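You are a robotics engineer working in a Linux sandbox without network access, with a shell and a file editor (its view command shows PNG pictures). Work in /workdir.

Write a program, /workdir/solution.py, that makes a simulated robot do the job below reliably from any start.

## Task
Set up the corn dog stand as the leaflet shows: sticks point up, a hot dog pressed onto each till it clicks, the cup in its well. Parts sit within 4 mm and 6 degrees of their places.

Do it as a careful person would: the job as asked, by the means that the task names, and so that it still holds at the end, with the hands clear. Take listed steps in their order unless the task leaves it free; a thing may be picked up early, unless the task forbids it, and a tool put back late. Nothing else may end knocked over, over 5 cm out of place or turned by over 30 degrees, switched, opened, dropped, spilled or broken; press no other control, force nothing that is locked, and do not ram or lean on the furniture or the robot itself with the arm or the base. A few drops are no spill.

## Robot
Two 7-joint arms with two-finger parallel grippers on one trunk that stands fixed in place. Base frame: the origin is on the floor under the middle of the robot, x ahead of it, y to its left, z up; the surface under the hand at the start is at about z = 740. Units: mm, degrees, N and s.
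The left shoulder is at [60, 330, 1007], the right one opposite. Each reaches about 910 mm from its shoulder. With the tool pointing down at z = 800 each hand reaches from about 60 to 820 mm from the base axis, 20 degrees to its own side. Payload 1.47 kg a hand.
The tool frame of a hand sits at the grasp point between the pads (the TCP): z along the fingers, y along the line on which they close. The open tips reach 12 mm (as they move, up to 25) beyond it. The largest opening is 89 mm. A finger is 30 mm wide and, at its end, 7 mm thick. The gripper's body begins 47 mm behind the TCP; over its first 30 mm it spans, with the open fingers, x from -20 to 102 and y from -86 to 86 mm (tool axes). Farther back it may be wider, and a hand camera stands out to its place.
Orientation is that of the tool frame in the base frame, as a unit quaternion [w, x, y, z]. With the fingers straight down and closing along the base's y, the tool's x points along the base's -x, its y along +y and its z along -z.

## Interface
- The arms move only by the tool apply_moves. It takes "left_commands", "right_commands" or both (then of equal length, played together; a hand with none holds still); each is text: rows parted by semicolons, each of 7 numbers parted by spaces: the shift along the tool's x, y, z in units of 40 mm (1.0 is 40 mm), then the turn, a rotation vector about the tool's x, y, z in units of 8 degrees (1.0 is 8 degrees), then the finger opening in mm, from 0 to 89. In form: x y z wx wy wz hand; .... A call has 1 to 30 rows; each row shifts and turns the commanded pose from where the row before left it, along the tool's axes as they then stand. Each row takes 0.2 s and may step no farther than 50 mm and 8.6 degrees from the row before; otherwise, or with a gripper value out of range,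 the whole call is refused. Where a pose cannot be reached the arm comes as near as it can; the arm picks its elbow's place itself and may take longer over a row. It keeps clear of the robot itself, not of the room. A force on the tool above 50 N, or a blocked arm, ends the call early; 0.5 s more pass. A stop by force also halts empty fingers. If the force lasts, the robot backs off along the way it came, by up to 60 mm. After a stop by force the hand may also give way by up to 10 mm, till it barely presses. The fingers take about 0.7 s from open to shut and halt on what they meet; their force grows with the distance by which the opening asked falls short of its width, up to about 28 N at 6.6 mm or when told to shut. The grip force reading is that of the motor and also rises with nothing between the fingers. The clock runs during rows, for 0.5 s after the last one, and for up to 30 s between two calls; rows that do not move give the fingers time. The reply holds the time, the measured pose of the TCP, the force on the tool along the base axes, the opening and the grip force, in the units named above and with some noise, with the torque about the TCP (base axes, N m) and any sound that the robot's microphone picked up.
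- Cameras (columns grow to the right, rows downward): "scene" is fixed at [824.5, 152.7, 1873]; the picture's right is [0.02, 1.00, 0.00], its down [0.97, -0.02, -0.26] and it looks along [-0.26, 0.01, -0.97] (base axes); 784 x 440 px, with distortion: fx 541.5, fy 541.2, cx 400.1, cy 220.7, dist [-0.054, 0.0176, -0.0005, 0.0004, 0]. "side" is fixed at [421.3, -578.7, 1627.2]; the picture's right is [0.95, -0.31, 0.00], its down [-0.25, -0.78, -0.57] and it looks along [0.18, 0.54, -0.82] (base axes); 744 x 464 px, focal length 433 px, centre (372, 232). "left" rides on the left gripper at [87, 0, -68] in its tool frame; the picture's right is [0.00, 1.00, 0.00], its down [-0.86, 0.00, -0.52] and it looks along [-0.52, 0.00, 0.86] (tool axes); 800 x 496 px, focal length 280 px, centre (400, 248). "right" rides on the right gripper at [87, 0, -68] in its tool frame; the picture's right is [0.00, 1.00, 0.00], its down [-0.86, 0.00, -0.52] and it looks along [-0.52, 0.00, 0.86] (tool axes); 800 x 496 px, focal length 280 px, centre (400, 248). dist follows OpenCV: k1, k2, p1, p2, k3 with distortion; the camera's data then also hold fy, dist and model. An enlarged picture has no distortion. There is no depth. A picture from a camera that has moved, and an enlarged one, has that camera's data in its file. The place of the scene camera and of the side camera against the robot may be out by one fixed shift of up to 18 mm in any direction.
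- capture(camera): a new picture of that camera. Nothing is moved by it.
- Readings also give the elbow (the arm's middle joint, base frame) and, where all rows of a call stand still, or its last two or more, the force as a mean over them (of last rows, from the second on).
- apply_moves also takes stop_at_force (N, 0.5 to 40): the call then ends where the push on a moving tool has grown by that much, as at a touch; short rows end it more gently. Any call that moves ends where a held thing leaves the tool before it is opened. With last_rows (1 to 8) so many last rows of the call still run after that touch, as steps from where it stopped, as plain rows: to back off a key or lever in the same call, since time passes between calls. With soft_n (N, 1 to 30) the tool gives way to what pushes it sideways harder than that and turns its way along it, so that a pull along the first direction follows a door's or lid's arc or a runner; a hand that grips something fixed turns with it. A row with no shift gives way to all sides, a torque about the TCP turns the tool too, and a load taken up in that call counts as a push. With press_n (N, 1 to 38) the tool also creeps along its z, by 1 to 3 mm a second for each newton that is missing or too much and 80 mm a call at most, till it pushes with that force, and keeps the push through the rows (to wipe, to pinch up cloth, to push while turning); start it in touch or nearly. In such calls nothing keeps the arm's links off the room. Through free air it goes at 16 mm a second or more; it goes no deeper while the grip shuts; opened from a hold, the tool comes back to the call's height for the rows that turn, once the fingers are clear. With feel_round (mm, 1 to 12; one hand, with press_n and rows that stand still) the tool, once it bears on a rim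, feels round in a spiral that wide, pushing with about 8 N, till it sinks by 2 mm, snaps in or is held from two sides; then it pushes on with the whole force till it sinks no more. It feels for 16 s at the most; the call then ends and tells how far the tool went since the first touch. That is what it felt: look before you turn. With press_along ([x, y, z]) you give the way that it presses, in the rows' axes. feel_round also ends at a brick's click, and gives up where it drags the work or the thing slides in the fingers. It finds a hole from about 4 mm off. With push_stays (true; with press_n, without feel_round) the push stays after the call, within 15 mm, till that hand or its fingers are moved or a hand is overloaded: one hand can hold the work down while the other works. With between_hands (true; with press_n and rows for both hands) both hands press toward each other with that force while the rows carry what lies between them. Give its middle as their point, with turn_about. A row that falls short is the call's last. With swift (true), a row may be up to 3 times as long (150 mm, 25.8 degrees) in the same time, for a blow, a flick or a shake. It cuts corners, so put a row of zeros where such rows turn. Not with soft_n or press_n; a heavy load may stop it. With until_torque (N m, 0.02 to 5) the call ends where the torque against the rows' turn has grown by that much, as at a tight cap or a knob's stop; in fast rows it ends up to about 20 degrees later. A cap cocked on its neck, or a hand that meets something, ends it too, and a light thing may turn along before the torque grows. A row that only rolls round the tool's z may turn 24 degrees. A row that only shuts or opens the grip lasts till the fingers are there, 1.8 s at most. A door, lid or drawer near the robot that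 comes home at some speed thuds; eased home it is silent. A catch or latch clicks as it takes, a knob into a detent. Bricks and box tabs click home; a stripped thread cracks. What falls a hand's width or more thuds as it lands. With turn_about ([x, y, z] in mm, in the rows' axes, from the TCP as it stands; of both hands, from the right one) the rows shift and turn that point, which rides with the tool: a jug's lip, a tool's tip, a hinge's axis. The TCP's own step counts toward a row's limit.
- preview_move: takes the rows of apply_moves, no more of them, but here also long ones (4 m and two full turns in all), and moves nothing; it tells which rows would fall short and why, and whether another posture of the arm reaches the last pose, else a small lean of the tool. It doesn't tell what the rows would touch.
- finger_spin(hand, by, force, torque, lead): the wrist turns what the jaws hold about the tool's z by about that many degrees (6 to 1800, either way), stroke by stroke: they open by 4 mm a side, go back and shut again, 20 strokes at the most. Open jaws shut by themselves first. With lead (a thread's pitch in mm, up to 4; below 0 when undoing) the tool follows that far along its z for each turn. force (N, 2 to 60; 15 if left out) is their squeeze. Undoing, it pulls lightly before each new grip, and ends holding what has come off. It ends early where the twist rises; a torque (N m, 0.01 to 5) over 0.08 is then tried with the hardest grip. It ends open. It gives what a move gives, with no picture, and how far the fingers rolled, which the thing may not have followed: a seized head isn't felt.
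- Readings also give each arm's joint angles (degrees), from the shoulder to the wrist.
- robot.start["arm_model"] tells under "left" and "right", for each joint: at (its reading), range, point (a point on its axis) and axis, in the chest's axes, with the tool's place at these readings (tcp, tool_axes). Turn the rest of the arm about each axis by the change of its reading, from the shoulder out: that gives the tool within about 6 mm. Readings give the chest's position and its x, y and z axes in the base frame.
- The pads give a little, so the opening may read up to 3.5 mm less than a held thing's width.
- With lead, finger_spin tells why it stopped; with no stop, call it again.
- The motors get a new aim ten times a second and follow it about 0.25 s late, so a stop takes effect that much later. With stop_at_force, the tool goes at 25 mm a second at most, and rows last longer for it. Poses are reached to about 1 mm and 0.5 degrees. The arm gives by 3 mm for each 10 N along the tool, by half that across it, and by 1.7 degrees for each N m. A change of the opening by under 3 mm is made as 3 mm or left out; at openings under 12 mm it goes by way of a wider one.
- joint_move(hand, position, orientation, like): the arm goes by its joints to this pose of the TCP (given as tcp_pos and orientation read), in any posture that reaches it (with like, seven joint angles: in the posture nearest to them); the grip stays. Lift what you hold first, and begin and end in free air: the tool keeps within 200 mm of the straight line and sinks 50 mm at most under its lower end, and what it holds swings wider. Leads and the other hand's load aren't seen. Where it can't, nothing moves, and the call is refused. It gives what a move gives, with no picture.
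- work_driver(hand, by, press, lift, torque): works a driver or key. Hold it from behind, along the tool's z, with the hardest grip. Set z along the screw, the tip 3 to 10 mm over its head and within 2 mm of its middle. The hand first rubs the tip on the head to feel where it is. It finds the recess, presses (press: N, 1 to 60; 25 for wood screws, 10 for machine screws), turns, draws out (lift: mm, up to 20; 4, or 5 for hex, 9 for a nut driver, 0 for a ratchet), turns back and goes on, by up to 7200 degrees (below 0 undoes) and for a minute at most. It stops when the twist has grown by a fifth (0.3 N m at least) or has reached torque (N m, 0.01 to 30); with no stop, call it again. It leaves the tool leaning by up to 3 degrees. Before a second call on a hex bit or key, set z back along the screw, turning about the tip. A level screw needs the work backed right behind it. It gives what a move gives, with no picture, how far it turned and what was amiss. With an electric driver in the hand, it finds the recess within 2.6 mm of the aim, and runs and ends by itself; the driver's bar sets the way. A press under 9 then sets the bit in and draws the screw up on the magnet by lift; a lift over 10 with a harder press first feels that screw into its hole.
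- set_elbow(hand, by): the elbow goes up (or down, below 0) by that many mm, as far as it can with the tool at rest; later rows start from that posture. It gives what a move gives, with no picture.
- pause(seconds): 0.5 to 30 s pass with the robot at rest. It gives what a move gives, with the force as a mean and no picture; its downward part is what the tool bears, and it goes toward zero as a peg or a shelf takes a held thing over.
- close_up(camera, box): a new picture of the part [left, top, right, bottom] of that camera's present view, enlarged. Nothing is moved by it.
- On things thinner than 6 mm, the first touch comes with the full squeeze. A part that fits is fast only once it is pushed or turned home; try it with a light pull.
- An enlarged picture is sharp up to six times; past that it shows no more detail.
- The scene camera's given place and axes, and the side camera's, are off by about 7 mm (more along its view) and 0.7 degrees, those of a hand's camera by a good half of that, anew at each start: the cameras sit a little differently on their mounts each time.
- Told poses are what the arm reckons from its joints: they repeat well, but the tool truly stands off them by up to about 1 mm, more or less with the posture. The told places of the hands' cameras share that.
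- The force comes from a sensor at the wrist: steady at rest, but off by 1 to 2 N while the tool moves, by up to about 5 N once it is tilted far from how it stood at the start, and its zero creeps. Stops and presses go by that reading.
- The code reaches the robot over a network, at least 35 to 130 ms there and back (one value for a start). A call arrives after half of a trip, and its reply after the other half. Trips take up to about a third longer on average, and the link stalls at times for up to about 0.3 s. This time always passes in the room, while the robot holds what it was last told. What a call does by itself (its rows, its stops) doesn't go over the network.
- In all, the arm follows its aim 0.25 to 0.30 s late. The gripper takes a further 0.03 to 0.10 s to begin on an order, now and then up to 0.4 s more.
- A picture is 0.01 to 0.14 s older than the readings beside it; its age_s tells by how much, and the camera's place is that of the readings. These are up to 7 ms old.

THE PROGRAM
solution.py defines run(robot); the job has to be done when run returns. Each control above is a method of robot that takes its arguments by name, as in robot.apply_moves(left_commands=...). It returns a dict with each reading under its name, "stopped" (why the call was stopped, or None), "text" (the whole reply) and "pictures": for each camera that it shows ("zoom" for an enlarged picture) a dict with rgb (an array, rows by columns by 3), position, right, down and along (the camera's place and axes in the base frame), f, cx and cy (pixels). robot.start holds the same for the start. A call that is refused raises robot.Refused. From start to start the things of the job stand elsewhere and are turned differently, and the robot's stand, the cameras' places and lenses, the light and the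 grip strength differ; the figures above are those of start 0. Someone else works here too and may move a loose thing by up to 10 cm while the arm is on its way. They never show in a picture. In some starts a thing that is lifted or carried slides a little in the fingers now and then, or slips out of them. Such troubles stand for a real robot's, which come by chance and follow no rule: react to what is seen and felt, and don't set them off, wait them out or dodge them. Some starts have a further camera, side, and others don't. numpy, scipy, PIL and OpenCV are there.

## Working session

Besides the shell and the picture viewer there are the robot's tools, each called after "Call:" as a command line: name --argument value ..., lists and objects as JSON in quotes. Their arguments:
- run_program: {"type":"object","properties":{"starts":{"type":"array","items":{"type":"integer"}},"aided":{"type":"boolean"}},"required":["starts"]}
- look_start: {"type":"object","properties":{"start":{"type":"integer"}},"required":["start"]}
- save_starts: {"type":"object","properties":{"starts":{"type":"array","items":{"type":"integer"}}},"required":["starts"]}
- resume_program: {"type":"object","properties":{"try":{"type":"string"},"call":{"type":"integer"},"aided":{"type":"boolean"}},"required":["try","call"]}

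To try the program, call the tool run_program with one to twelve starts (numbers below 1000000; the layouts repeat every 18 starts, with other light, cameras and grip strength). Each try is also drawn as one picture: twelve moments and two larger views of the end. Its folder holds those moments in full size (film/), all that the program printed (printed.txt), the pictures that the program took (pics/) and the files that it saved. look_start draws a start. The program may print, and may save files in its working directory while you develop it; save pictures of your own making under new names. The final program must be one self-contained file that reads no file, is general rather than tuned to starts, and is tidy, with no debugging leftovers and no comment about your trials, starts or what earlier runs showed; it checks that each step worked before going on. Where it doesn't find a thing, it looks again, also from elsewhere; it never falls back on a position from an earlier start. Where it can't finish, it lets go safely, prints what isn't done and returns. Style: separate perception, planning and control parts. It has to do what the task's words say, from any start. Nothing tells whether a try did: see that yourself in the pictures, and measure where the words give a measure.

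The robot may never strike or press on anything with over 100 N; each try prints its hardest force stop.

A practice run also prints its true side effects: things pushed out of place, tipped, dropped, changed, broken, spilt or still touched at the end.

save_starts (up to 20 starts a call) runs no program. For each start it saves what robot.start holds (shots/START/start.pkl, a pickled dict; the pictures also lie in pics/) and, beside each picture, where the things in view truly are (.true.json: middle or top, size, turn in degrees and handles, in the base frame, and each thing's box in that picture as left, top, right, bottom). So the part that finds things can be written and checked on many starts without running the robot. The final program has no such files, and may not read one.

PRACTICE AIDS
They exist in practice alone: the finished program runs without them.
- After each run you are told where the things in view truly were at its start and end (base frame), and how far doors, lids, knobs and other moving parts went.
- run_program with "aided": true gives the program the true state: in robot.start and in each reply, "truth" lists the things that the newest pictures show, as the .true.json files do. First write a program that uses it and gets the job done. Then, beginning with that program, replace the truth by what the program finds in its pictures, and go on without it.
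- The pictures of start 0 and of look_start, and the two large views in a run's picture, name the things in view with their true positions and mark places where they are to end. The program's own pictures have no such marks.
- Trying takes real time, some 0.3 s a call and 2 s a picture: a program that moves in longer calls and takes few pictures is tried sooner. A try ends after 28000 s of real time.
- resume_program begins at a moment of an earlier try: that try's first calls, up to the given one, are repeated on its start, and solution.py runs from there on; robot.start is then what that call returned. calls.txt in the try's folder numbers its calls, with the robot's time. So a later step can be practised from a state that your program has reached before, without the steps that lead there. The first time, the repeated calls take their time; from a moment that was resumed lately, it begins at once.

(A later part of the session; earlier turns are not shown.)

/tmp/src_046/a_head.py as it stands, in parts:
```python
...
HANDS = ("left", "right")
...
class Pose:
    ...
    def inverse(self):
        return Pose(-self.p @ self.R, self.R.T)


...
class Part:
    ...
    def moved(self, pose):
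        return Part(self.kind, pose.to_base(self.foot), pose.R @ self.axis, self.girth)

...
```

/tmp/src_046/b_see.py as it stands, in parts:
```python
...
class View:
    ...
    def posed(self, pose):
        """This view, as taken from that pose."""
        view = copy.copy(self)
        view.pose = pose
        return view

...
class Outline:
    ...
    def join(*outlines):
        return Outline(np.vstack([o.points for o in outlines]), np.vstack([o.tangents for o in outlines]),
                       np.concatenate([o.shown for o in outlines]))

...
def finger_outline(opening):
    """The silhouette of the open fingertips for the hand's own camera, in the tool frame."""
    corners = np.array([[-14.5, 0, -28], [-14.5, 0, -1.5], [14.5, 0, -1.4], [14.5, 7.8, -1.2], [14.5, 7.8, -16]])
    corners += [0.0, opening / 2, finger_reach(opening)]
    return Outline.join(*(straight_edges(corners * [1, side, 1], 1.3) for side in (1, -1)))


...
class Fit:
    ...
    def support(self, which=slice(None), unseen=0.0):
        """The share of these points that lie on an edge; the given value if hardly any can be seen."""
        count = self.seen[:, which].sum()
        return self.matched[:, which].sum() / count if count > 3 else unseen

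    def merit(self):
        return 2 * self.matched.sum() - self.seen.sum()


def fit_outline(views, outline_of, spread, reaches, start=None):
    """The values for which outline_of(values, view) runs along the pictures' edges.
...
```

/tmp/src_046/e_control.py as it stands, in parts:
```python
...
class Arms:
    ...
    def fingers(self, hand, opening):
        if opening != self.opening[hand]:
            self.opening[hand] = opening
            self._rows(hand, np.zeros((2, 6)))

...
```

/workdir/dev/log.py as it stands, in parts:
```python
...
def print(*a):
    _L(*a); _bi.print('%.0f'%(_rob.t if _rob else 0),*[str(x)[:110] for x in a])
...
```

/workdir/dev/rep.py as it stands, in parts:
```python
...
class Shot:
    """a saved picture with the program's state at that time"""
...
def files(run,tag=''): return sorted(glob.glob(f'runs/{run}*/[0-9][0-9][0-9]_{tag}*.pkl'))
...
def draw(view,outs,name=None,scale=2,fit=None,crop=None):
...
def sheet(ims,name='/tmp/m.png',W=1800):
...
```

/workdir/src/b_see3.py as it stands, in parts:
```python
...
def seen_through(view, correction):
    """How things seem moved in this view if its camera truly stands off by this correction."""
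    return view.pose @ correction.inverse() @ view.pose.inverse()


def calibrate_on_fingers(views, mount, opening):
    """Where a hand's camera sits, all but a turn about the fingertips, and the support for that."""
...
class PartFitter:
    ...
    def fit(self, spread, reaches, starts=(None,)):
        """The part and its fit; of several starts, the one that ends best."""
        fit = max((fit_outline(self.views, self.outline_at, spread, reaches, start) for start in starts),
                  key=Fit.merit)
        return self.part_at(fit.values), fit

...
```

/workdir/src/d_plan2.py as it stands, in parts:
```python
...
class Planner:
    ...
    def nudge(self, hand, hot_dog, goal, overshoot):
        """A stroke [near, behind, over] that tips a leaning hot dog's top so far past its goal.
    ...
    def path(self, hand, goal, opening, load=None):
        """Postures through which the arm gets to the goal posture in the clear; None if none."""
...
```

View /tmp/m.png

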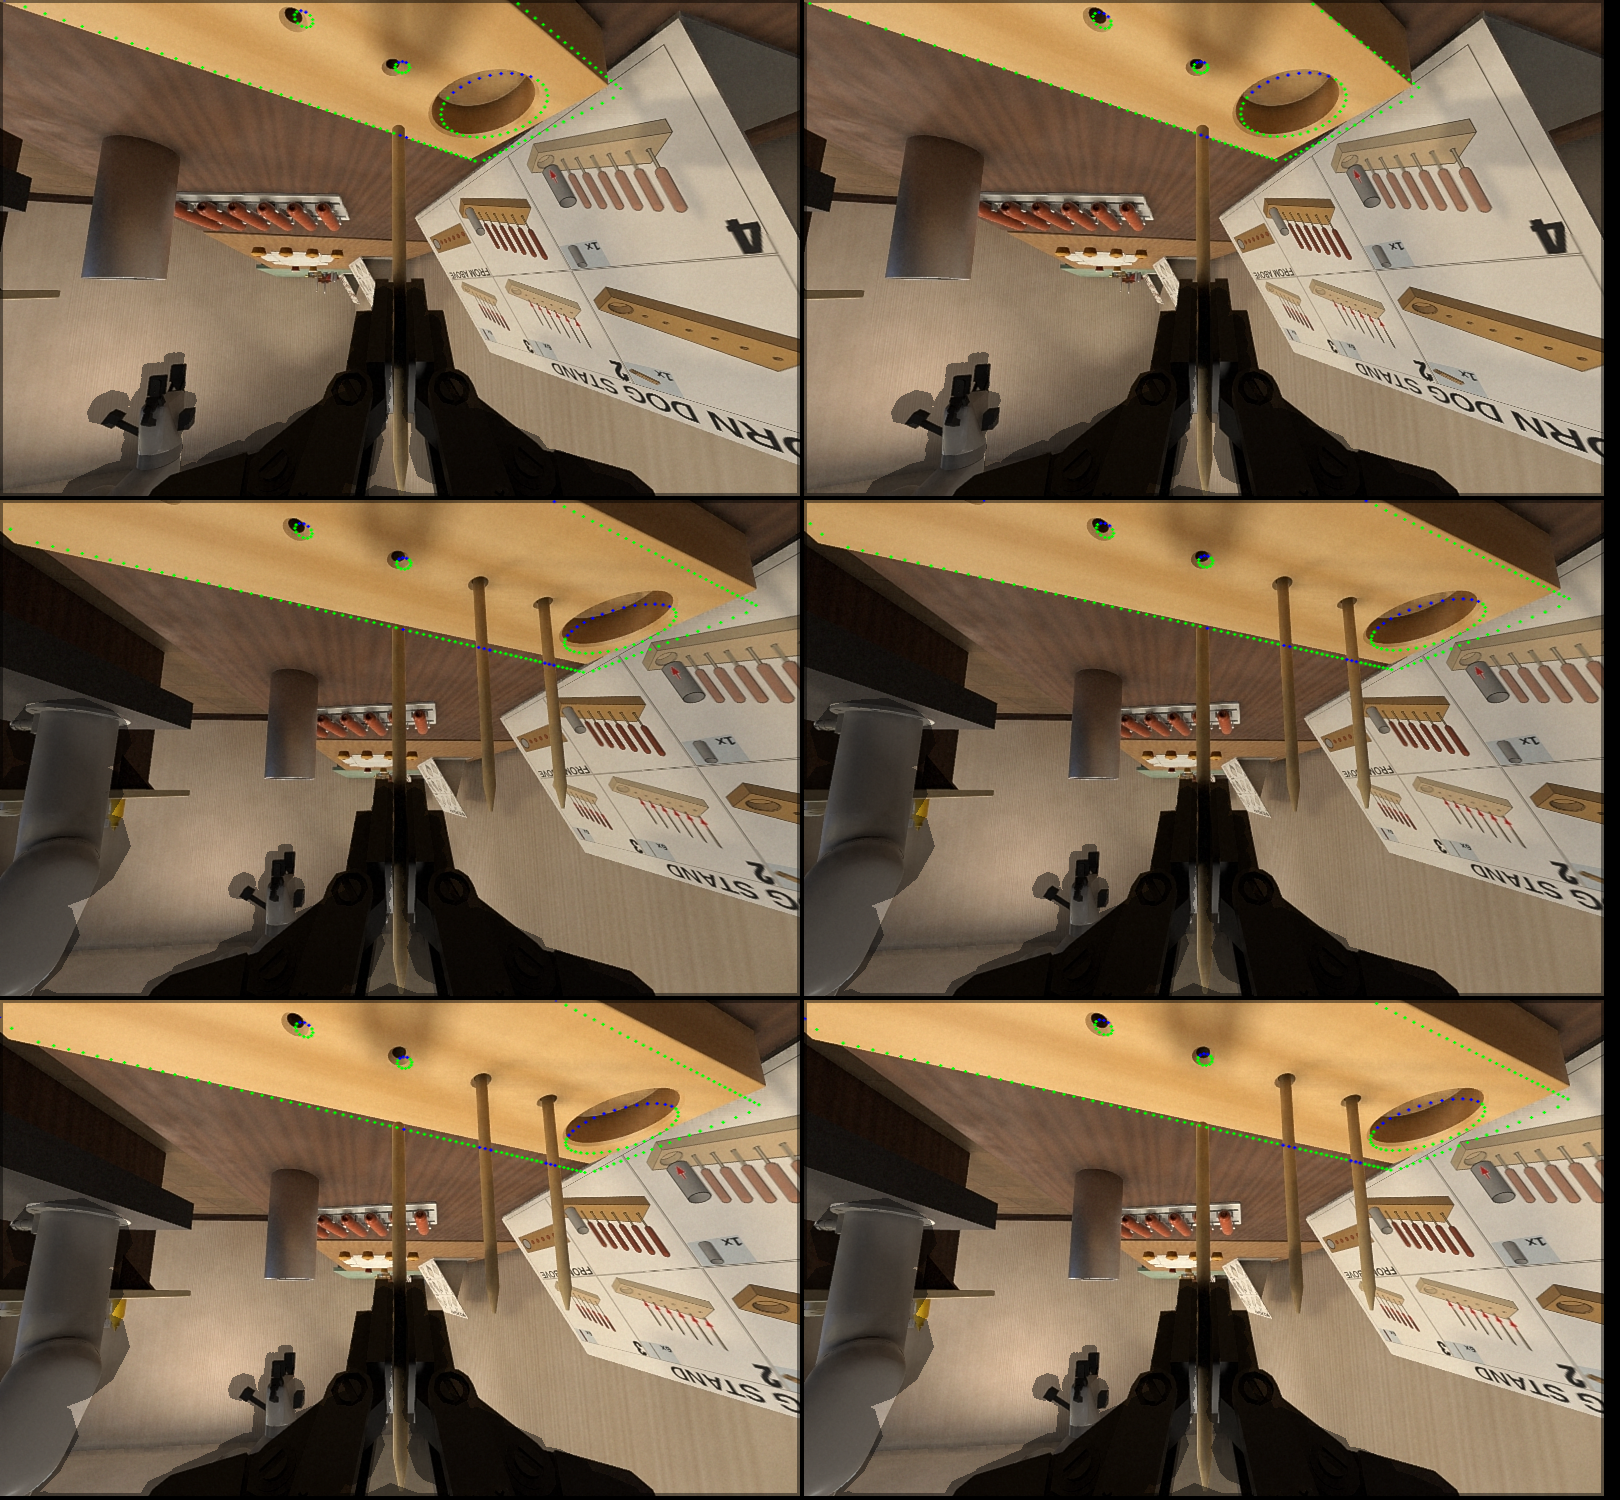

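```bash
cd /workdir; grep -h "calibrate_on_fingers" runs/*/log.txt | awk '{print $NF}' | sort | uniq -c; grep -n "def finger_outline" -B3 -A32 src/*.py; grep -n "def fit_outline" -B40 -A50 src/b_see.py; cat > /tmp/v2.py <<'E'
exec(open('/workdir/dev/rep.py').read())
ims=[]
S=[Shot('047_start144',n) for n in (10,11,12,13)]
told=S[0].cameras.mounts['left']
t=time.time(); m,sup=calibrate_on_fingers([s.view for s in S],told,88.8); print(time.time()-t,sup,m.p, (told.inverse()@m).p, Rotation.from_matrix((told.inverse()@m).R).as_rotvec()*57.3)
for s in S:
    v=s.view.posed(m); v.open=np.ones_like(v.open)
    ims.append(draw(v,[finger_outline(88.8)],scale=2,crop=[150,260,650,496]))
sheet(ims,W=2020)
E
OMP_NUM_THREADS=1 python /tmp/v2.py
```

```text
      2 0.50
      1 0.51
      1 0.52
      1 0.55
      1 0.58
      1 0.66
      1 0.93
      1 0.94
      4 0.95
      9 0.96
     19 0.97
     28 0.98
     70 0.99
     46 1.00
src/b_see.py-122-    return straight_edges(corners * [length / 2, width / 2, 0] + z * UP, 5.0)
src/b_see.py-123-
src/b_see.py-124-
src/b_see.py:125:def finger_outline(opening):
src/b_see.py-126-    """The silhouette of the open fingertips for the hand's own camera, in the tool frame."""
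src/b_see.py-127-    corners = np.array([[-14.5, 0, -28], [-14.5, 0, -1.5], [14.5, 0, -1.4], [14.5, 7.8, -1.2], [14.5, 7.8, -16]])
src/b_see.py-128-    corners += [0.0, opening / 2, finger_reach(opening)]
src/b_see.py-129-    return Outline.join(*(straight_edges(corners * [1, side, 1], 1.3) for side in (1, -1)))
src/b_see.py-130-
src/b_see.py-131-
src/b_see.py-132-def ring_outline(centre, radius, count):
src/b_see.py-133-    spokes = np.column_stack([circle(count), np.zeros(count)])
src/b_see.py-134-    return Outline(centre + radius * spokes, np.cross(UP, spokes), np.ones(count, bool))
src/b_see.py-135-
src/b_see.py-136-
src/b_see.py-137-def block_outline(block, eye, holes):
src/b_see.py-138-    """The edges of the block's top, of its well and of these holes."""
src/b_see.py-139-    eye = block.to_local(eye)
src/b_see.py-140-    edges = [rectangle_outline(*BLOCK_SIZE[:2], 0.0)]
src/b_see.py-141-    for offset, radius, count in [(WELL_OFFSET, WELL_RADIUS, 36), *((HOLE_OFFSETS[n], HOLE_RADIUS, 12) for n in holes)]:
src/b_see.py-142-        mouth = np.array([offset, 0.0, 0.0])
src/b_see.py-143-        throat = ring_outline(mouth - CHAMFER * UP, radius, count)
src/b_see.py-144-        exits = throat.points + (eye - throat.points) * CHAMFER / (eye[2] + CHAMFER)
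src/b_see.py-145-        throat.shown = np.linalg.norm(exits - mouth, axis=1) < radius + CHAMFER - 0.3
src/b_see.py-146-        edges.append(throat)
src/b_see.py-147-    return Outline.join(*edges).moved(block)
src/b_see.py-148-
src/b_see.py-149-
src/b_see.py-150-def tray_outline(tray, pose, with_rails):
src/b_see.py-151-    """The edges of the tray's plate, and those of its rails."""
src/b_see.py-152-    rail = rectangle_outline(tray.length, RAIL_WIDTH, tray.rail_floor)
src/b_see.py-153-    rails = [rail.moved(flat_pose(0.0, way * tray.rail_offset, 0.0, 0.0)) for way in (1, -1) if with_rails]
src/b_see.py-154-    return Outline.join(rectangle_outline(tray.length, tray.width, tray.plate), *rails).moved(pose)
src/b_see.py-155-
src/b_see.py-156-
src/b_see.py-157-def side_outline(part, eye, distances):
186-
187-
188-def in_picture(view, outline):
189-    """The outline's pixels, its normals there, and which of its points can be seen."""
190-    pixels = view.project(outline.points)
191-    planes = np.cross(outline.tangents, outline.points - view.pose.p) @ view.pose.R
192-    return pixels, unit(planes[:, :2] + 1e-9), outline.shown & view.sees(outline.points)
193-
194-
195-def nearest_edges(view, pixels, normals, reach):
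196-    """Along each normal, how far off the best edge within reach lies, and its contrast."""
197-    offsets = np.arange(-reach - 2.5, reach + 2.6, 0.5)
198-    lines = pixels[:, None] + offsets[:, None] * normals[:, None]
199-    beside = (normals[:, ::-1] * [1, -1])[:, None]
200-    colours = sum(sample(view.rgb, lines + step * beside) for step in (-1.0, 0.0, 1.0)) / 3
201-    slope = 2 * np.sqrt((ndimage.gaussian_filter1d(colours, 1.6, 1, order=1) ** 2).mean(2))
202-    before, here, after = slope[:, 4:-6], slope[:, 5:-5], slope[:, 6:-4]
203-    offsets = offsets[5:-5]
204-    merit = here * np.exp(-(offsets / reach) ** 2) * ((here > before) & (here >= after))
205-    best = np.arange(len(pixels)), merit.argmax(1)
206-    bend = np.minimum(before - 2 * here + after, -1e-6)[best]
207-    offset = offsets[best[1]] + np.clip(0.25 * (before - after)[best] / bend, -0.25, 0.25)
208-    return offset, here[best] * (merit[best] > 0)
209-
210-
211-@dataclass
212-class Fit:
213-    values: np.ndarray
214-    seen: np.ndarray        # for each view and each point of the outline: could it be seen
215-    matched: np.ndarray     # and does an edge run through it
216-
217-    def support(self, which=slice(None), unseen=0.0):
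218-        """The share of these points that lie on an edge; the given value if hardly any can be seen."""
219-        count = self.seen[:, which].sum()
220-        return self.matched[:, which].sum() / count if count > 3 else unseen
221-
222-    def merit(self):
223-        return 2 * self.matched.sum() - self.seen.sum()
224-
225-
226:def fit_outline(views, outline_of, spread, reaches, start=None):
227-    """The values for which outline_of(values, view) runs along the pictures' edges.
228-
229-    The values are expected to be 0 give or take spread; edges are sought within each reach (pixels)
230-    in turn.
231-    """
232-    spread = np.asarray(spread, float)
233-    values = np.zeros(len(spread)) if start is None else np.array(start, float)
234-
235-    def pixels_at(trial):
236-        return np.vstack([view.project(outline_of(trial, view).points) for view in views])
237-
238-    for reach in reaches:
239-        found = []
240-        for view in views:
241-            pixels, normals, seen = in_picture(view, outline_of(values, view))
242-            found.append((pixels, normals, seen, *nearest_edges(view, pixels, normals, reach)))
243-        pixels, normals, seen, offsets, contrast = (np.concatenate(column) for column in zip(*found))
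244-        steps = np.diag(spread * 1e-3)
245-        slopes = np.column_stack([((pixels_at(values + step) - pixels) * normals).sum(1) for step in steps]) * 1e3
246-        trust = seen * np.clip(contrast / EDGE_CONTRAST - 0.5, 0.0, 1.0)
247-        change, misfit = np.zeros(len(spread)), offsets
248-        for tolerance in np.geomspace(reach, max(0.5, reach / 6), 6):
249-            weights = trust / (1 + (misfit / tolerance) ** 2) ** 2
250-            normal = slopes.T @ (weights[:, None] * slopes) + np.eye(len(spread))
251-            change = np.linalg.solve(normal, slopes.T @ (weights * offsets) - values / spread)
252-            misfit = offsets - slopes @ change
253-        values = values + change * spread
254-    slack = 1.0 if len(views) == 1 else 1.5      # views from different postures agree a little less
255-    matched = seen & (contrast > EDGE_CONTRAST) & (np.abs(misfit) < slack)
256-    return Fit(values, seen.reshape(len(views), -1), matched.reshape(len(views), -1))
257-
258-
259-def likeliest(views, outline_of, guesses, count, reach=3.0):
260-    """Of the guesses at the values, those with the most outline points that have an edge within reach."""
261-    def evidence(values):
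262-        total = 0.0
263-        for view in views:
264-            pixels, normals, seen = in_picture(view, outline_of(values, view))
265-            contrast = nearest_edges(view, pixels, normals, reach)[1]
266-            total += (np.clip(contrast / EDGE_CONTRAST - 1.0, -1.0, 1.0) * seen).sum()
267-        return total
268-
269-    return sorted(guesses, key=evidence, reverse=True)[:count]
270-
271-
272-def nudge(values):
273-    """The small motion with this shift and this rotation vector."""
274-    return Pose(np.asarray(values[:3], float), turn(values[3:6]))
275-
276-
0.5772221088409424 0.6593137254901961 [ 87.   -0.1 -65.1] [ 0.1 -1.2  2.7] [-0.  -0.  -1.6]
```

View /tmp/m.png

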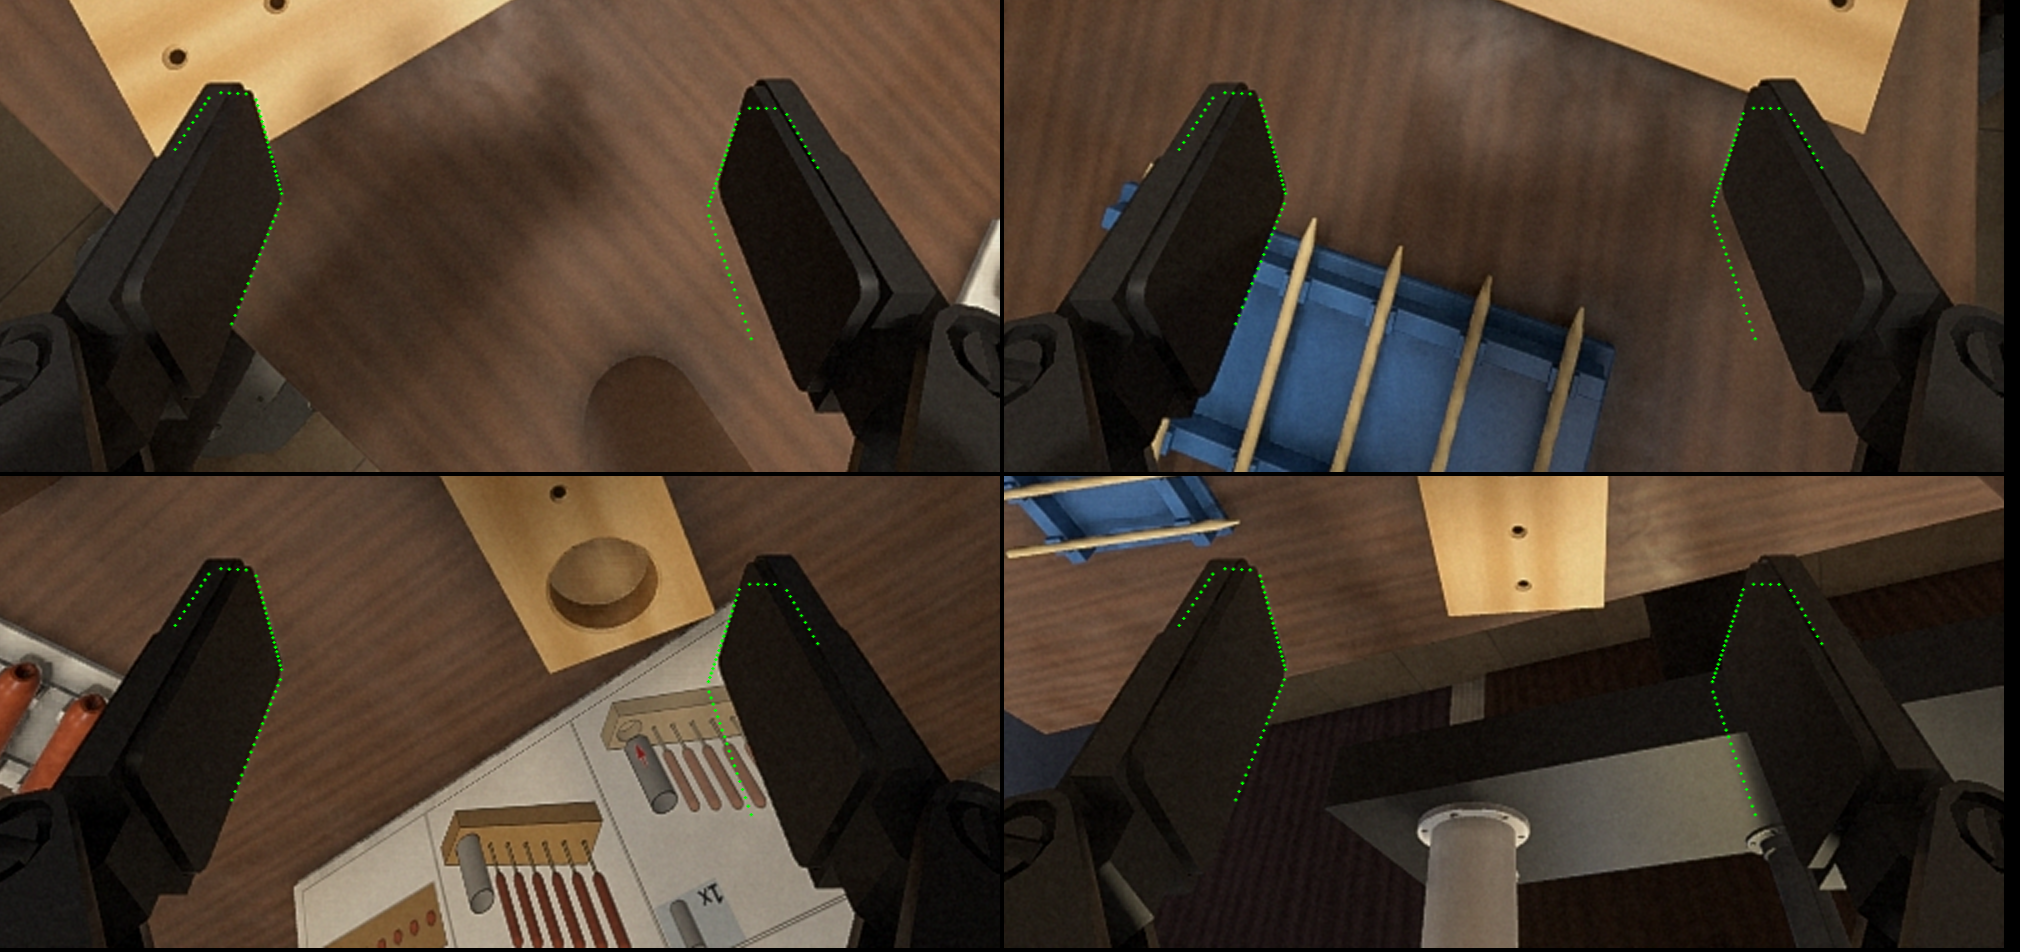

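```bash
cd /workdir; grep -H "calibrate_on_fingers" runs/*/log.txt | awk '$NF<0.95' | cut -c1-140; ls -d runs/*/002_calibrate.pkl | wc -l; cat > /tmp/v3.py <<'E'
exec(open('/workdir/dev/rep.py').read())
S=[Shot('047_start144',n) for n in (10,11,12,13)]
mount=S[0].cameras.mounts['left']
views=[s.view.posed(mount) for s in S]; fingers=finger_outline(88.8)
for v in views: v.open=np.ones_like(v.open)
def fit_from(start, views, reaches):
    return fit_outline(views, lambda values, view: fingers.moved(seen_through(view, nudge(values))),[6, 6, 10, 0.001, 0.001, 0.008], reaches, start)
np.set_printoptions(precision=3)
for reaches in ((10,6,3,2),(16,10,6,3,2),(6,3,2)):
  for vs in (views[:2],views):
    t=time.time()
    res=[(fit_from(st,vs,reaches),st) for st in itertools.product((-9, -3, 3, 9), (-9, -3, 3, 9), (-22, -11, 0, 11, 22), [0], [0], [0])]
    res.sort(key=lambda r:-r[0].merit())
    print(reaches,len(vs),time.time()-t)
    for f,st in res[:4]: print('   ',f.merit(),round(f.support(),2),f.values,st)
E
OMP_NUM_THREADS=1 python /tmp/v3.py
```

```text
runs/017_start53/log.txt:        . calibrate_on_fingers [ 80.6  -1.7 -58.6] 90.6 | 0.51  
runs/017_start53/log.txt:        . calibrate_on_fingers [ 80.4  -0.7 -59.9] 91.2 | 0.55  
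runs/017_start53/log.txt:        . calibrate_on_fingers [ 80.5  -0.9 -59.6] 91.1 | 0.52  
runs/017_start53/log.txt:        . calibrate_on_fingers [ 80.9  -5.9 -57.8] 90.2 | 0.58  
runs/017_start53/log.txt:        . calibrate_on_fingers [ 80.5  -1.1 -59.2] 90.9 | 0.50  
runs/017_start53/log.txt:        . calibrate_on_fingers [ 80.5  -1.1 -59.3] 90.9 | 0.50  
runs/017_start54/log.txt:        . calibrate_on_fingers [ 91.7  -1.2 -75.7] 89.7 | 0.94  
runs/030_start0/log.txt:        . calibrate_on_fingers [ 89.3  -0.4 -65.3] 90.0 | 0.93  
runs/047_start144/log.txt:        . calibrate_on_fingers [ 87.   -0.1 -65.1] 88.7 | 0.66  
88
(10, 6, 3, 2) 2 0.5929791927337646
    58 0.64 [ 0.107 -1.23   2.772 -0.    -0.    -0.026] (3, -3, 0, 0, 0, 0)
    40 0.6 [ -9.248  -6.115 -19.651   0.     -0.      0.001] (-9, -9, -22, 0, 0, 0)
    38 0.59 [ -9.242  -6.114 -19.64    0.     -0.      0.001] (-9, -3, -22, 0, 0, 0)
    38 0.59 [  7.84   -6.38  -15.225  -0.      0.     -0.005] (9, -9, -11, 0, 0, 0)
(10, 6, 3, 2) 4 1.1200127601623535
    130 0.66 [ 0.056 -1.192  2.727 -0.    -0.    -0.028] (3, -3, 0, 0, 0, 0)
    72 0.59 [  8.413  -6.47  -16.307  -0.      0.     -0.002] (9, -9, -11, 0, 0, 0)
    52 0.56 [-0.258 -3.909  1.146  0.    -0.    -0.048] (3, -9, 0, 0, 0, 0)
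    48 0.56 [  9.916  -6.436 -18.81   -0.      0.      0.008] (9, -3, -22, 0, 0, 0)
(16, 10, 6, 3, 2) 2 0.8003203868865967
    204 1.0 [ 0.591  2.814  5.181 -0.     0.     0.008] (-3, 3, 0, 0, 0, 0)
    204 1.0 [ 0.59   2.815  5.182 -0.     0.     0.008] (-3, 3, 11, 0, 0, 0)
    204 1.0 [ 0.591  2.814  5.18  -0.     0.     0.008] (-3, 9, 11, 0, 0, 0)
    204 1.0 [ 0.591  2.814  5.181 -0.     0.     0.008] (3, -3, 0, 0, 0, 0)
(16, 10, 6, 3, 2) 4 1.5405831336975098
    378 0.96 [ 0.597  2.826  5.172 -0.     0.     0.008] (3, -3, 11, 0, 0, 0)
    374 0.96 [ 0.596  2.822  5.17  -0.     0.     0.008] (-3, 3, 0, 0, 0, 0)
    374 0.96 [ 0.596  2.822  5.17  -0.     0.     0.008] (-3, 3, 11, 0, 0, 0)
    374 0.96 [ 0.596  2.821  5.17  -0.     0.     0.008] (-3, 9, 11, 0, 0, 0)
(6, 3, 2) 2 0.39099764823913574
    38 0.59 [ -9.286  -6.125 -19.722   0.     -0.      0.001] (-9, -9, -22, 0, 0, 0)
    38 0.59 [ -9.268  -6.096 -19.665   0.     -0.      0.001] (-9, -3, -22, 0, 0, 0)
    12 0.53 [-2.854  3.022 11.581 -0.    -0.    -0.016] (-3, 3, 11, 0, 0, 0)
    10 0.52 [-1.932 -1.235 -2.67  -0.     0.     0.019] (-3, -3, 0, 0, 0, 0)
(6, 3, 2) 4 0.7766163349151611
    40 0.55 [ 10.225  -6.93  -19.775  -0.      0.      0.006] (9, -9, -22, 0, 0, 0)
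    38 0.55 [ -9.27   -6.014 -19.648   0.     -0.     -0.   ] (-9, -3, -22, 0, 0, 0)
    28 0.53 [ -9.389  -6.181 -19.987   0.     -0.      0.001] (-9, -9, -22, 0, 0, 0)
    26 0.53 [-2.859  2.938 11.434 -0.    -0.    -0.017] (-3, 3, 11, 0, 0, 0)
```

```bash
cd /workdir; cat > /tmp/v4.py <<'E'
exec(open('/workdir/dev/rep.py').read())
part=int(sys.argv[1]); rng=np.random.default_rng(part)
runs=sorted(os.path.basename(os.path.dirname(f)) for f in glob.glob('runs/*/002_calibrate.pkl'))[::-1][part::2][:22]
fingers=finger_outline(88.8)
def cal(views,mount,starts,reaches):
    views=[v.posed(mount) for v in views]
    for v in views: v.open=np.ones_like(v.open)
    def fit_from(start, views, reaches):
        return fit_outline(views, lambda values, view: fingers.moved(seen_through(view, nudge(values))),[6, 6, 10, 0.001, 0.001, 0.008], reaches, start)
    fits=[fit_from(st,views[:2],reaches) for st in starts]
    rough=max(fits,key=Fit.merit); fit=fit_from(rough.values,views,(3,2,2))
    return mount@nudge(fit.values),fit.support(),sum(f.merit()>rough.merit()-15 for f in fits)
A=list(itertools.product((-9, -3, 3, 9), (-9, -3, 3, 9), (-22, -11, 0, 11, 22), [0], [0], [0]))
B=list(itertools.product(range(-12,13,4), range(-12,13,4), range(-24,25,8), [0], [0], [0]))
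for run in runs:
    sh=[Shot(run,f) for f in files(run+'/../'+run,'calibrate')[:8]] if 0 else [Shot(run,f) for f in sorted(glob.glob(f'runs/{run}/*_calibrate.pkl'))[:8]]
    for h in HANDS:
        S=[s for s in sh if s.camera==h][:4]
        if len(S)<4: continue
        told=S[0].cameras.mounts[h]; views=[s.view for s in S]
        true,sup,n=cal(views,told,A,(16,10,6,3,2))
        m=true@nudge([*(rng.normal(size=3)*[4,4,7]),*(rng.normal(size=3)*0.008)])
        out=[cal(views,m,st,r)[1:] for st,r in ((A,(10,6,3,2)),(A,(16,10,6,3,2)),(B,(16,10,6,3,2)))]
        print(run,h,(told.inverse()@true).p,'%.2f'%sup,n,'|',(m.inverse()@true).p,' '.join('%.2f/%d'%o for o in out),flush=True)
E
(OMP_NUM_THREADS=1 timeout 400 python /tmp/v4.py 0 > /tmp/o0.txt 2>&1 &) ; OMP_NUM_THREADS=1 timeout 400 python /tmp/v4.py 1 > /tmp/o1.txt 2>&1; sleep 5; cat /tmp/o0.txt /tmp/o1.txt | cut -c5-130
```

```text
start160 left [-4.2  5.4  1.8] 0.99 13 | [-0.5  0.5 -4.5] 0.99/6 0.99/14 0.99/46
start160 right [ 1.8  0.1 -1.2] 1.00 15 | [-5.2 -3.8  4.9] 1.00/5 1.00/15 1.00/44
start156 left [-3.   0.7  4.1] 1.00 12 | [9.3 0.8 8.7] 1.00/4 1.00/7 1.00/38
start156 right [-0.2  5.4 -1.7] 0.99 16 | [-1.7 -4.2  1. ] 0.99/3 0.99/14 0.99/45
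start151 left [ 5.8 -1.3 -3.1] 0.99 10 | [-3.6 -0.4  5.2] 0.99/4 0.99/7 0.99/34
start151 right [ 0.6 -1.8  2.8] 1.00 7 | [4.  0.8 1.1] 1.00/2 1.00/7 1.00/22
start146 left [-2.3 -4.6 -1.8] 0.99 9 | [ 2.6  0.4 -5.5] 0.99/4 0.99/9 0.99/33
start146 right [ 2.8 -0.   1.6] 0.99 11 | [-5.4 -3.  -1.9] 0.98/3 0.98/9 0.98/27
start130 left [-1.2 -3.9  1.9] 0.98 11 | [-7.2 -5.2 -2.6] 0.98/3 0.98/10 0.98/30
start130 right [-2.8 -1.   6.8] 0.98 8 | [ 5.1 -1.6 -3. ] 0.98/5 0.98/9 0.98/28
start126 left [ 0.8 -2.5 -0.9] 0.96 11 | [  1.8   4.7 -12.2] 0.96/2 0.96/9 0.96/37
start126 right [ 4.5 -1.8 -8. ] 0.98 16 | [-6.4 -5.2 -4.5] 0.98/7 0.98/15 0.98/54
start4 left [-0.2 -0.7 -2.4] 0.96 18 | [ -4.1   2.6 -12.7] 0.96/4 0.96/14 0.96/49
start4 right [-1.1 -2.7 -2.4] 0.97 14 | [-0.1 -8.  -1.4] 0.97/5 0.97/8 0.97/37
start13 left [ 1.  -1.2 -3.6] 1.00 9 | [ 5.1 -2.6 -4.1] 0.99/1 0.99/8 0.99/25
start13 right [-1.7 -4.2  2.4] 0.97 12 | [ 1.1 -6.3  3. ] 0.97/2 0.97/8 0.97/29
start0 left [ 0.3 -3.2  0.7] 0.93 11 | [-0.7  2.2  9.4] 0.94/3 0.94/12 0.94/28
start0 right [ 1.5 -1.5  0.2] 0.98 10 | [ 0.6  4.4 -6.1] 0.98/3 0.98/11 0.98/31
start124 left [-1.   1.8 -3.6] 0.99 13 | [ 9.  -1.6  4.1] 0.99/4 0.99/10 0.99/39
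start124 right [-0.6 -1.7  1.7] 0.99 12 | [ -2.7   3.  -10. ] 0.99/2 0.99/8 0.99/24
start122 left [ 5.  -2.9 -2.9] 0.99 11 | [-3.1 -3.4 -0.6] 0.99/3 0.99/10 0.99/33
start122 right [ 2.1  3.8 -1. ] 0.99 8 | [ 5.7 -1.1  3.9] 0.99/1 0.99/7 0.99/22
start8 left [-0.2  1.4 11.7] 0.99 8 | [-1.5 -5.3  0.1] 0.99/3 0.99/6 0.99/18
start8 right [ 2.9 -3.1 -2.7] 0.99 17 | [ 9.5 -5.  -2.3] 0.99/5 0.99/11 0.99/53
start15 left [-0.  -0.1  1.7] 0.99 15 | [-1.2  1.4 13.3] 1.00/4 1.00/14 1.00/35
start15 right [2.7 3.3 1. ] 0.99 11 | [ 1.2 -0.3  5.9] 0.99/2 0.99/10 0.99/28
start10 left [0.9 3.4 1.9] 1.00 14 | [-1.2  0.3  8.3] 1.00/2 1.00/12 1.00/34
start10 right [-1.5 -1.8  3.7] 0.99 12 | [  2.1   1.  -12.7] 0.99/3 0.99/11 0.99/29
start7 left [-5.7 -0.2 -2. ] 0.96 14 | [-6.5 -3.7 -7.5] 0.97/3 0.97/12 0.97/40
start7 right [ 0.2  2.4 -2.3] 0.99 13 | [-2.3  0.7 10.3] 0.99/3 0.99/13 0.99/39
start5 left [1.7 4.8 6.3] 0.97 9 | [ 0.8  4.2 -4.3] 0.97/3 0.97/8 0.97/31
start5 right [ 2.2 -7.5  8.2] 0.95 9 | [ 1.9 -5.5 -2.5] 0.95/2 0.95/6 0.95/30
start10 left [0.8 3.4 1.9] 1.00 13 | [-4.3  0.2  2. ] 0.99/4 0.99/11 0.99/33
start10 right [-1.5 -1.8  3.7] 0.99 13 | [ 1.9 -2.4  4.6] 0.99/4 0.99/12 0.99/40
start3 left [ 2.4 -3.3 -2.3] 0.99 11 | [-3.2  2.  -1.1] 0.99/3 0.99/12 0.99/33
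start3 right [ 3.2  3.  -1.5] 0.99 9 | [-0.6 -9.2  5.6] 0.78/1 0.99/7 0.99/24
start1 left [-1.8  1.8 -3.7] 0.99 11 | [-0.   2.4  6. ] 0.98/1 0.98/9 0.98/31
start1 right [ 5.5 -1.6 10. ] 0.98 4 | [ 2.6 -2.7  3.6] 0.97/1 0.97/4 0.97/12
start114 left [1.9 2.9 2.8] 0.99 11 | [1.9 3.9 5. ] 0.99/2 0.99/12 0.99/30
start114 right [-3.7 -5.   6.1] 0.95 6 | [ 5.3  4.7 12.3] 0.95/1 0.95/8 0.95/23
start112 left [ 5.4 -1.7 -1.6] 0.98 12 | [-5.1  1.4 -6. ] 0.98/1 0.98/10 0.98/27
start112 right [-2.1  3.3 -4.1] 0.97 15 | [  1.5 -10.2   2.2] 0.98/4 0.98/9 0.97/33
start110 left [ 1.7 -3.4 -2. ] 1.00 7 | [-4.3  3.7 -5.6] 0.99/4 0.99/8 0.99/35
start110 right [-2.2 -0.1  1.7] 0.99 15 | [ 3.4 -9.4  4.9] 0.98/3 0.98/8 0.98/31
start159 left [ 0.2 -2.   2.1] 0.99 10 | [-1.4 -3.3 -2.4] 1.00/4 1.00/8 1.00/28
start159 right [-3.1  0.4  1.4] 0.99 10 | [ 2.1 -2.3 -2.5] 0.99/2 0.99/11 0.99/35
start153 left [ 2.1  3.  -2.3] 1.00 16 | [2.9 0.7 3.4] 1.00/4 1.00/14 1.00/46
start153 right [-1.4 -2.4  5.8] 0.99 10 | [ 3.1  1.  -0. ] 0.99/2 0.99/10 0.99/31
start148 left [-0.7  1.4  5. ] 0.96 11 | [10.9  7.5  1.3] 0.97/2 0.97/6 0.97/20
start148 right [-1.3  2.6  1.4] 0.98 12 | [-8.5  4.5  2.5] 0.98/3 0.98/9 0.98/37
start144 left [0.6 2.8 5.2] 0.96 8 | [ 2.   6.6 -1.2] 0.96/2 0.96/8 0.96/22
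start144 right [-3.6  2.  -1. ] 0.99 14 | [0.3 3.8 0.7] 0.99/2 0.99/14 0.99/42
start128 left [-0.4  4.9  1.4] 0.99 14 | [-2.3 -3.6 -2.3] 0.99/4 0.99/12 0.99/43
start128 right [ 2.   0.9 -8.5] 0.99 20 | [-3.6  4.3 -6.4] 0.99/5 0.99/19 0.99/62
start9 left [ 0.4 -0.9  6.9] 0.99 12 | [-0.2 -1.2  6.9] 0.98/5 0.98/11 0.98/28
start9 right [0.7 2.3 1.2] 0.98 9 | [-1.  -3.  11.5] 0.99/2 0.99/12 0.99/34
start2 left [-2.8  2.1 -4.3] 0.98 14 | [ 3.3 -3.  -1.8] 0.98/4 0.98/11 0.98/37
start2 right [-1.1 -1.3  1.3] 0.98 11 | [ 0.4  1.8 -5.4] 0.98/4 0.98/8 0.98/27
start11 left [ 2.6  3.2 -1.4] 0.99 9 | [-3.6 -2.7  4.5] 0.99/4 0.99/9 0.99/33
start11 right [ 4.1 -1.2  2.7] 0.99 12 | [-3.5 -1.1  0.6] 1.00/3 1.00/10 1.00/28
start125 left [ 0.9 -9.1  5.3] 0.98 6 | [ 0.6 -0.1 10. ] 0.98/2 0.98/7 0.98/26
start125 right [-0.3  1.5  0.1] 1.00 6 | [ 0.5 -2.7 -8.5] 1.00/1 1.00/8 1.00/22
start123 left [-2.3 -0.9 -1.8] 1.00 13 | [-7.   0.5  4.8] 1.00/2 1.00/11 1.00/29
start123 right [ 2.2 -4.4  0.6] 0.98 11 | [-0.1 -0.   5. ] 0.99/2 0.99/7 0.99/25
start121 left [0.3 1.2 5.1] 1.00 12 | [-6.5  6.1 17.1] 1.00/4 1.00/6 1.00/30
start121 right [-0.1  1.7  3.7] 0.98 12 | [ 5.  -2.4  5.9] 0.98/2 0.98/12 0.98/41
start7 left [-5.7 -0.1 -2. ] 0.97 14 | [ 1.6 -1.1  1.2] 0.97/2 0.97/12 0.97/34
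start7 right [ 0.2  2.4 -2.3] 0.99 14 | [-0.   4.6  7.6] 0.99/4 0.99/13 0.99/35
start13 left [ 1.  -1.2 -3.6] 0.99 9 | [-2.1  1.7  1.6] 0.99/4 0.99/9 0.99/25
start13 right [-1.7 -4.2  2.4] 0.98 11 | [-3.3  2.4  7.4] 0.97/3 0.97/7 0.97/32
start8 left [-0.2  1.4 11.6] 1.00 8 | [ 4.6 -0.6 15. ] 1.00/3 1.00/5 1.00/24
start8 right [ 2.9 -3.1 -2.7] 0.99 16 | [ 2.6 -1.  -4.9] 0.99/6 0.99/18 0.99/50
start6 left [ 3.5  3.7 -2.2] 0.99 9 | [2.4 0.5 0.5] 0.99/4 0.99/9 0.99/29
start6 right [-3.8 -6.  -2.6] 0.99 9 | [ 6.6 -3.4  4. ] 0.99/2 0.99/8 0.99/25
start12 left [-2.1  2.2  0.1] 1.00 14 | [-2.  -0.5  6.5] 0.99/4 0.99/11 0.99/43
start12 right [0.9 5.5 1.1] 0.96 7 | [ 3.2 -0.4 10.9] 0.96/2 0.96/9 0.96/22
start4 left [-0.2 -0.7 -2.5] 0.97 17 | [-3.8 10.9 -0.2] 0.97/2 0.97/10 0.97/39
start4 right [-1.1 -2.7 -2.4] 0.97 14 | [ -2.3   4.1 -12.8] 0.96/3 0.96/11 0.96/42
start2 left [-2.8  2.1 -4.3] 0.99 14 | [2.8 0.2 8.8] 0.99/4 0.99/14 0.99/46
start2 right [-1.1 -1.3  1.3] 0.96 10 | [-2.   2.6  1.7] 0.96/3 0.96/10 0.96/26
start115 left [ 2.8  1.3 -0.7] 1.00 13 | [1.8 0.8 2.3] 1.00/4 1.00/14 1.00/40
start115 right [1.3 3.7 3.9] 0.98 9 | [1.3 0.5 4.6] 0.99/4 0.99/10 0.99/31
start113 left [-1.7 -0.7 -1.9] 0.99 11 | [ 4.5  3.  -2.5] 0.99/2 0.99/9 0.99/29
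start113 right [-1.9 -1.2  6.9] 0.99 10 | [-1.6 -1.   9.9] 0.99/2 0.99/6 0.99/24
start111 left [2.9 2.4 5.8] 0.99 9 | [-0.4  0.7 -1.4] 1.00/2 1.00/11 1.00/32
start111 right [-1.7  2.7 -1.9] 0.98 15 | [ 6.2 -2.5  2.5] 0.98/7 0.98/17 0.98/51
start109 left [ 2.2 -2.2 -4.2] 1.00 7 | [-1.   3.  -4.7] 1.00/1 1.00/10 1.00/30
start109 right [-4.8 -0.7 12.3] 0.99 9 | [-1.7  0.9  6.1] 0.99/1 0.99/10 0.99/26
```

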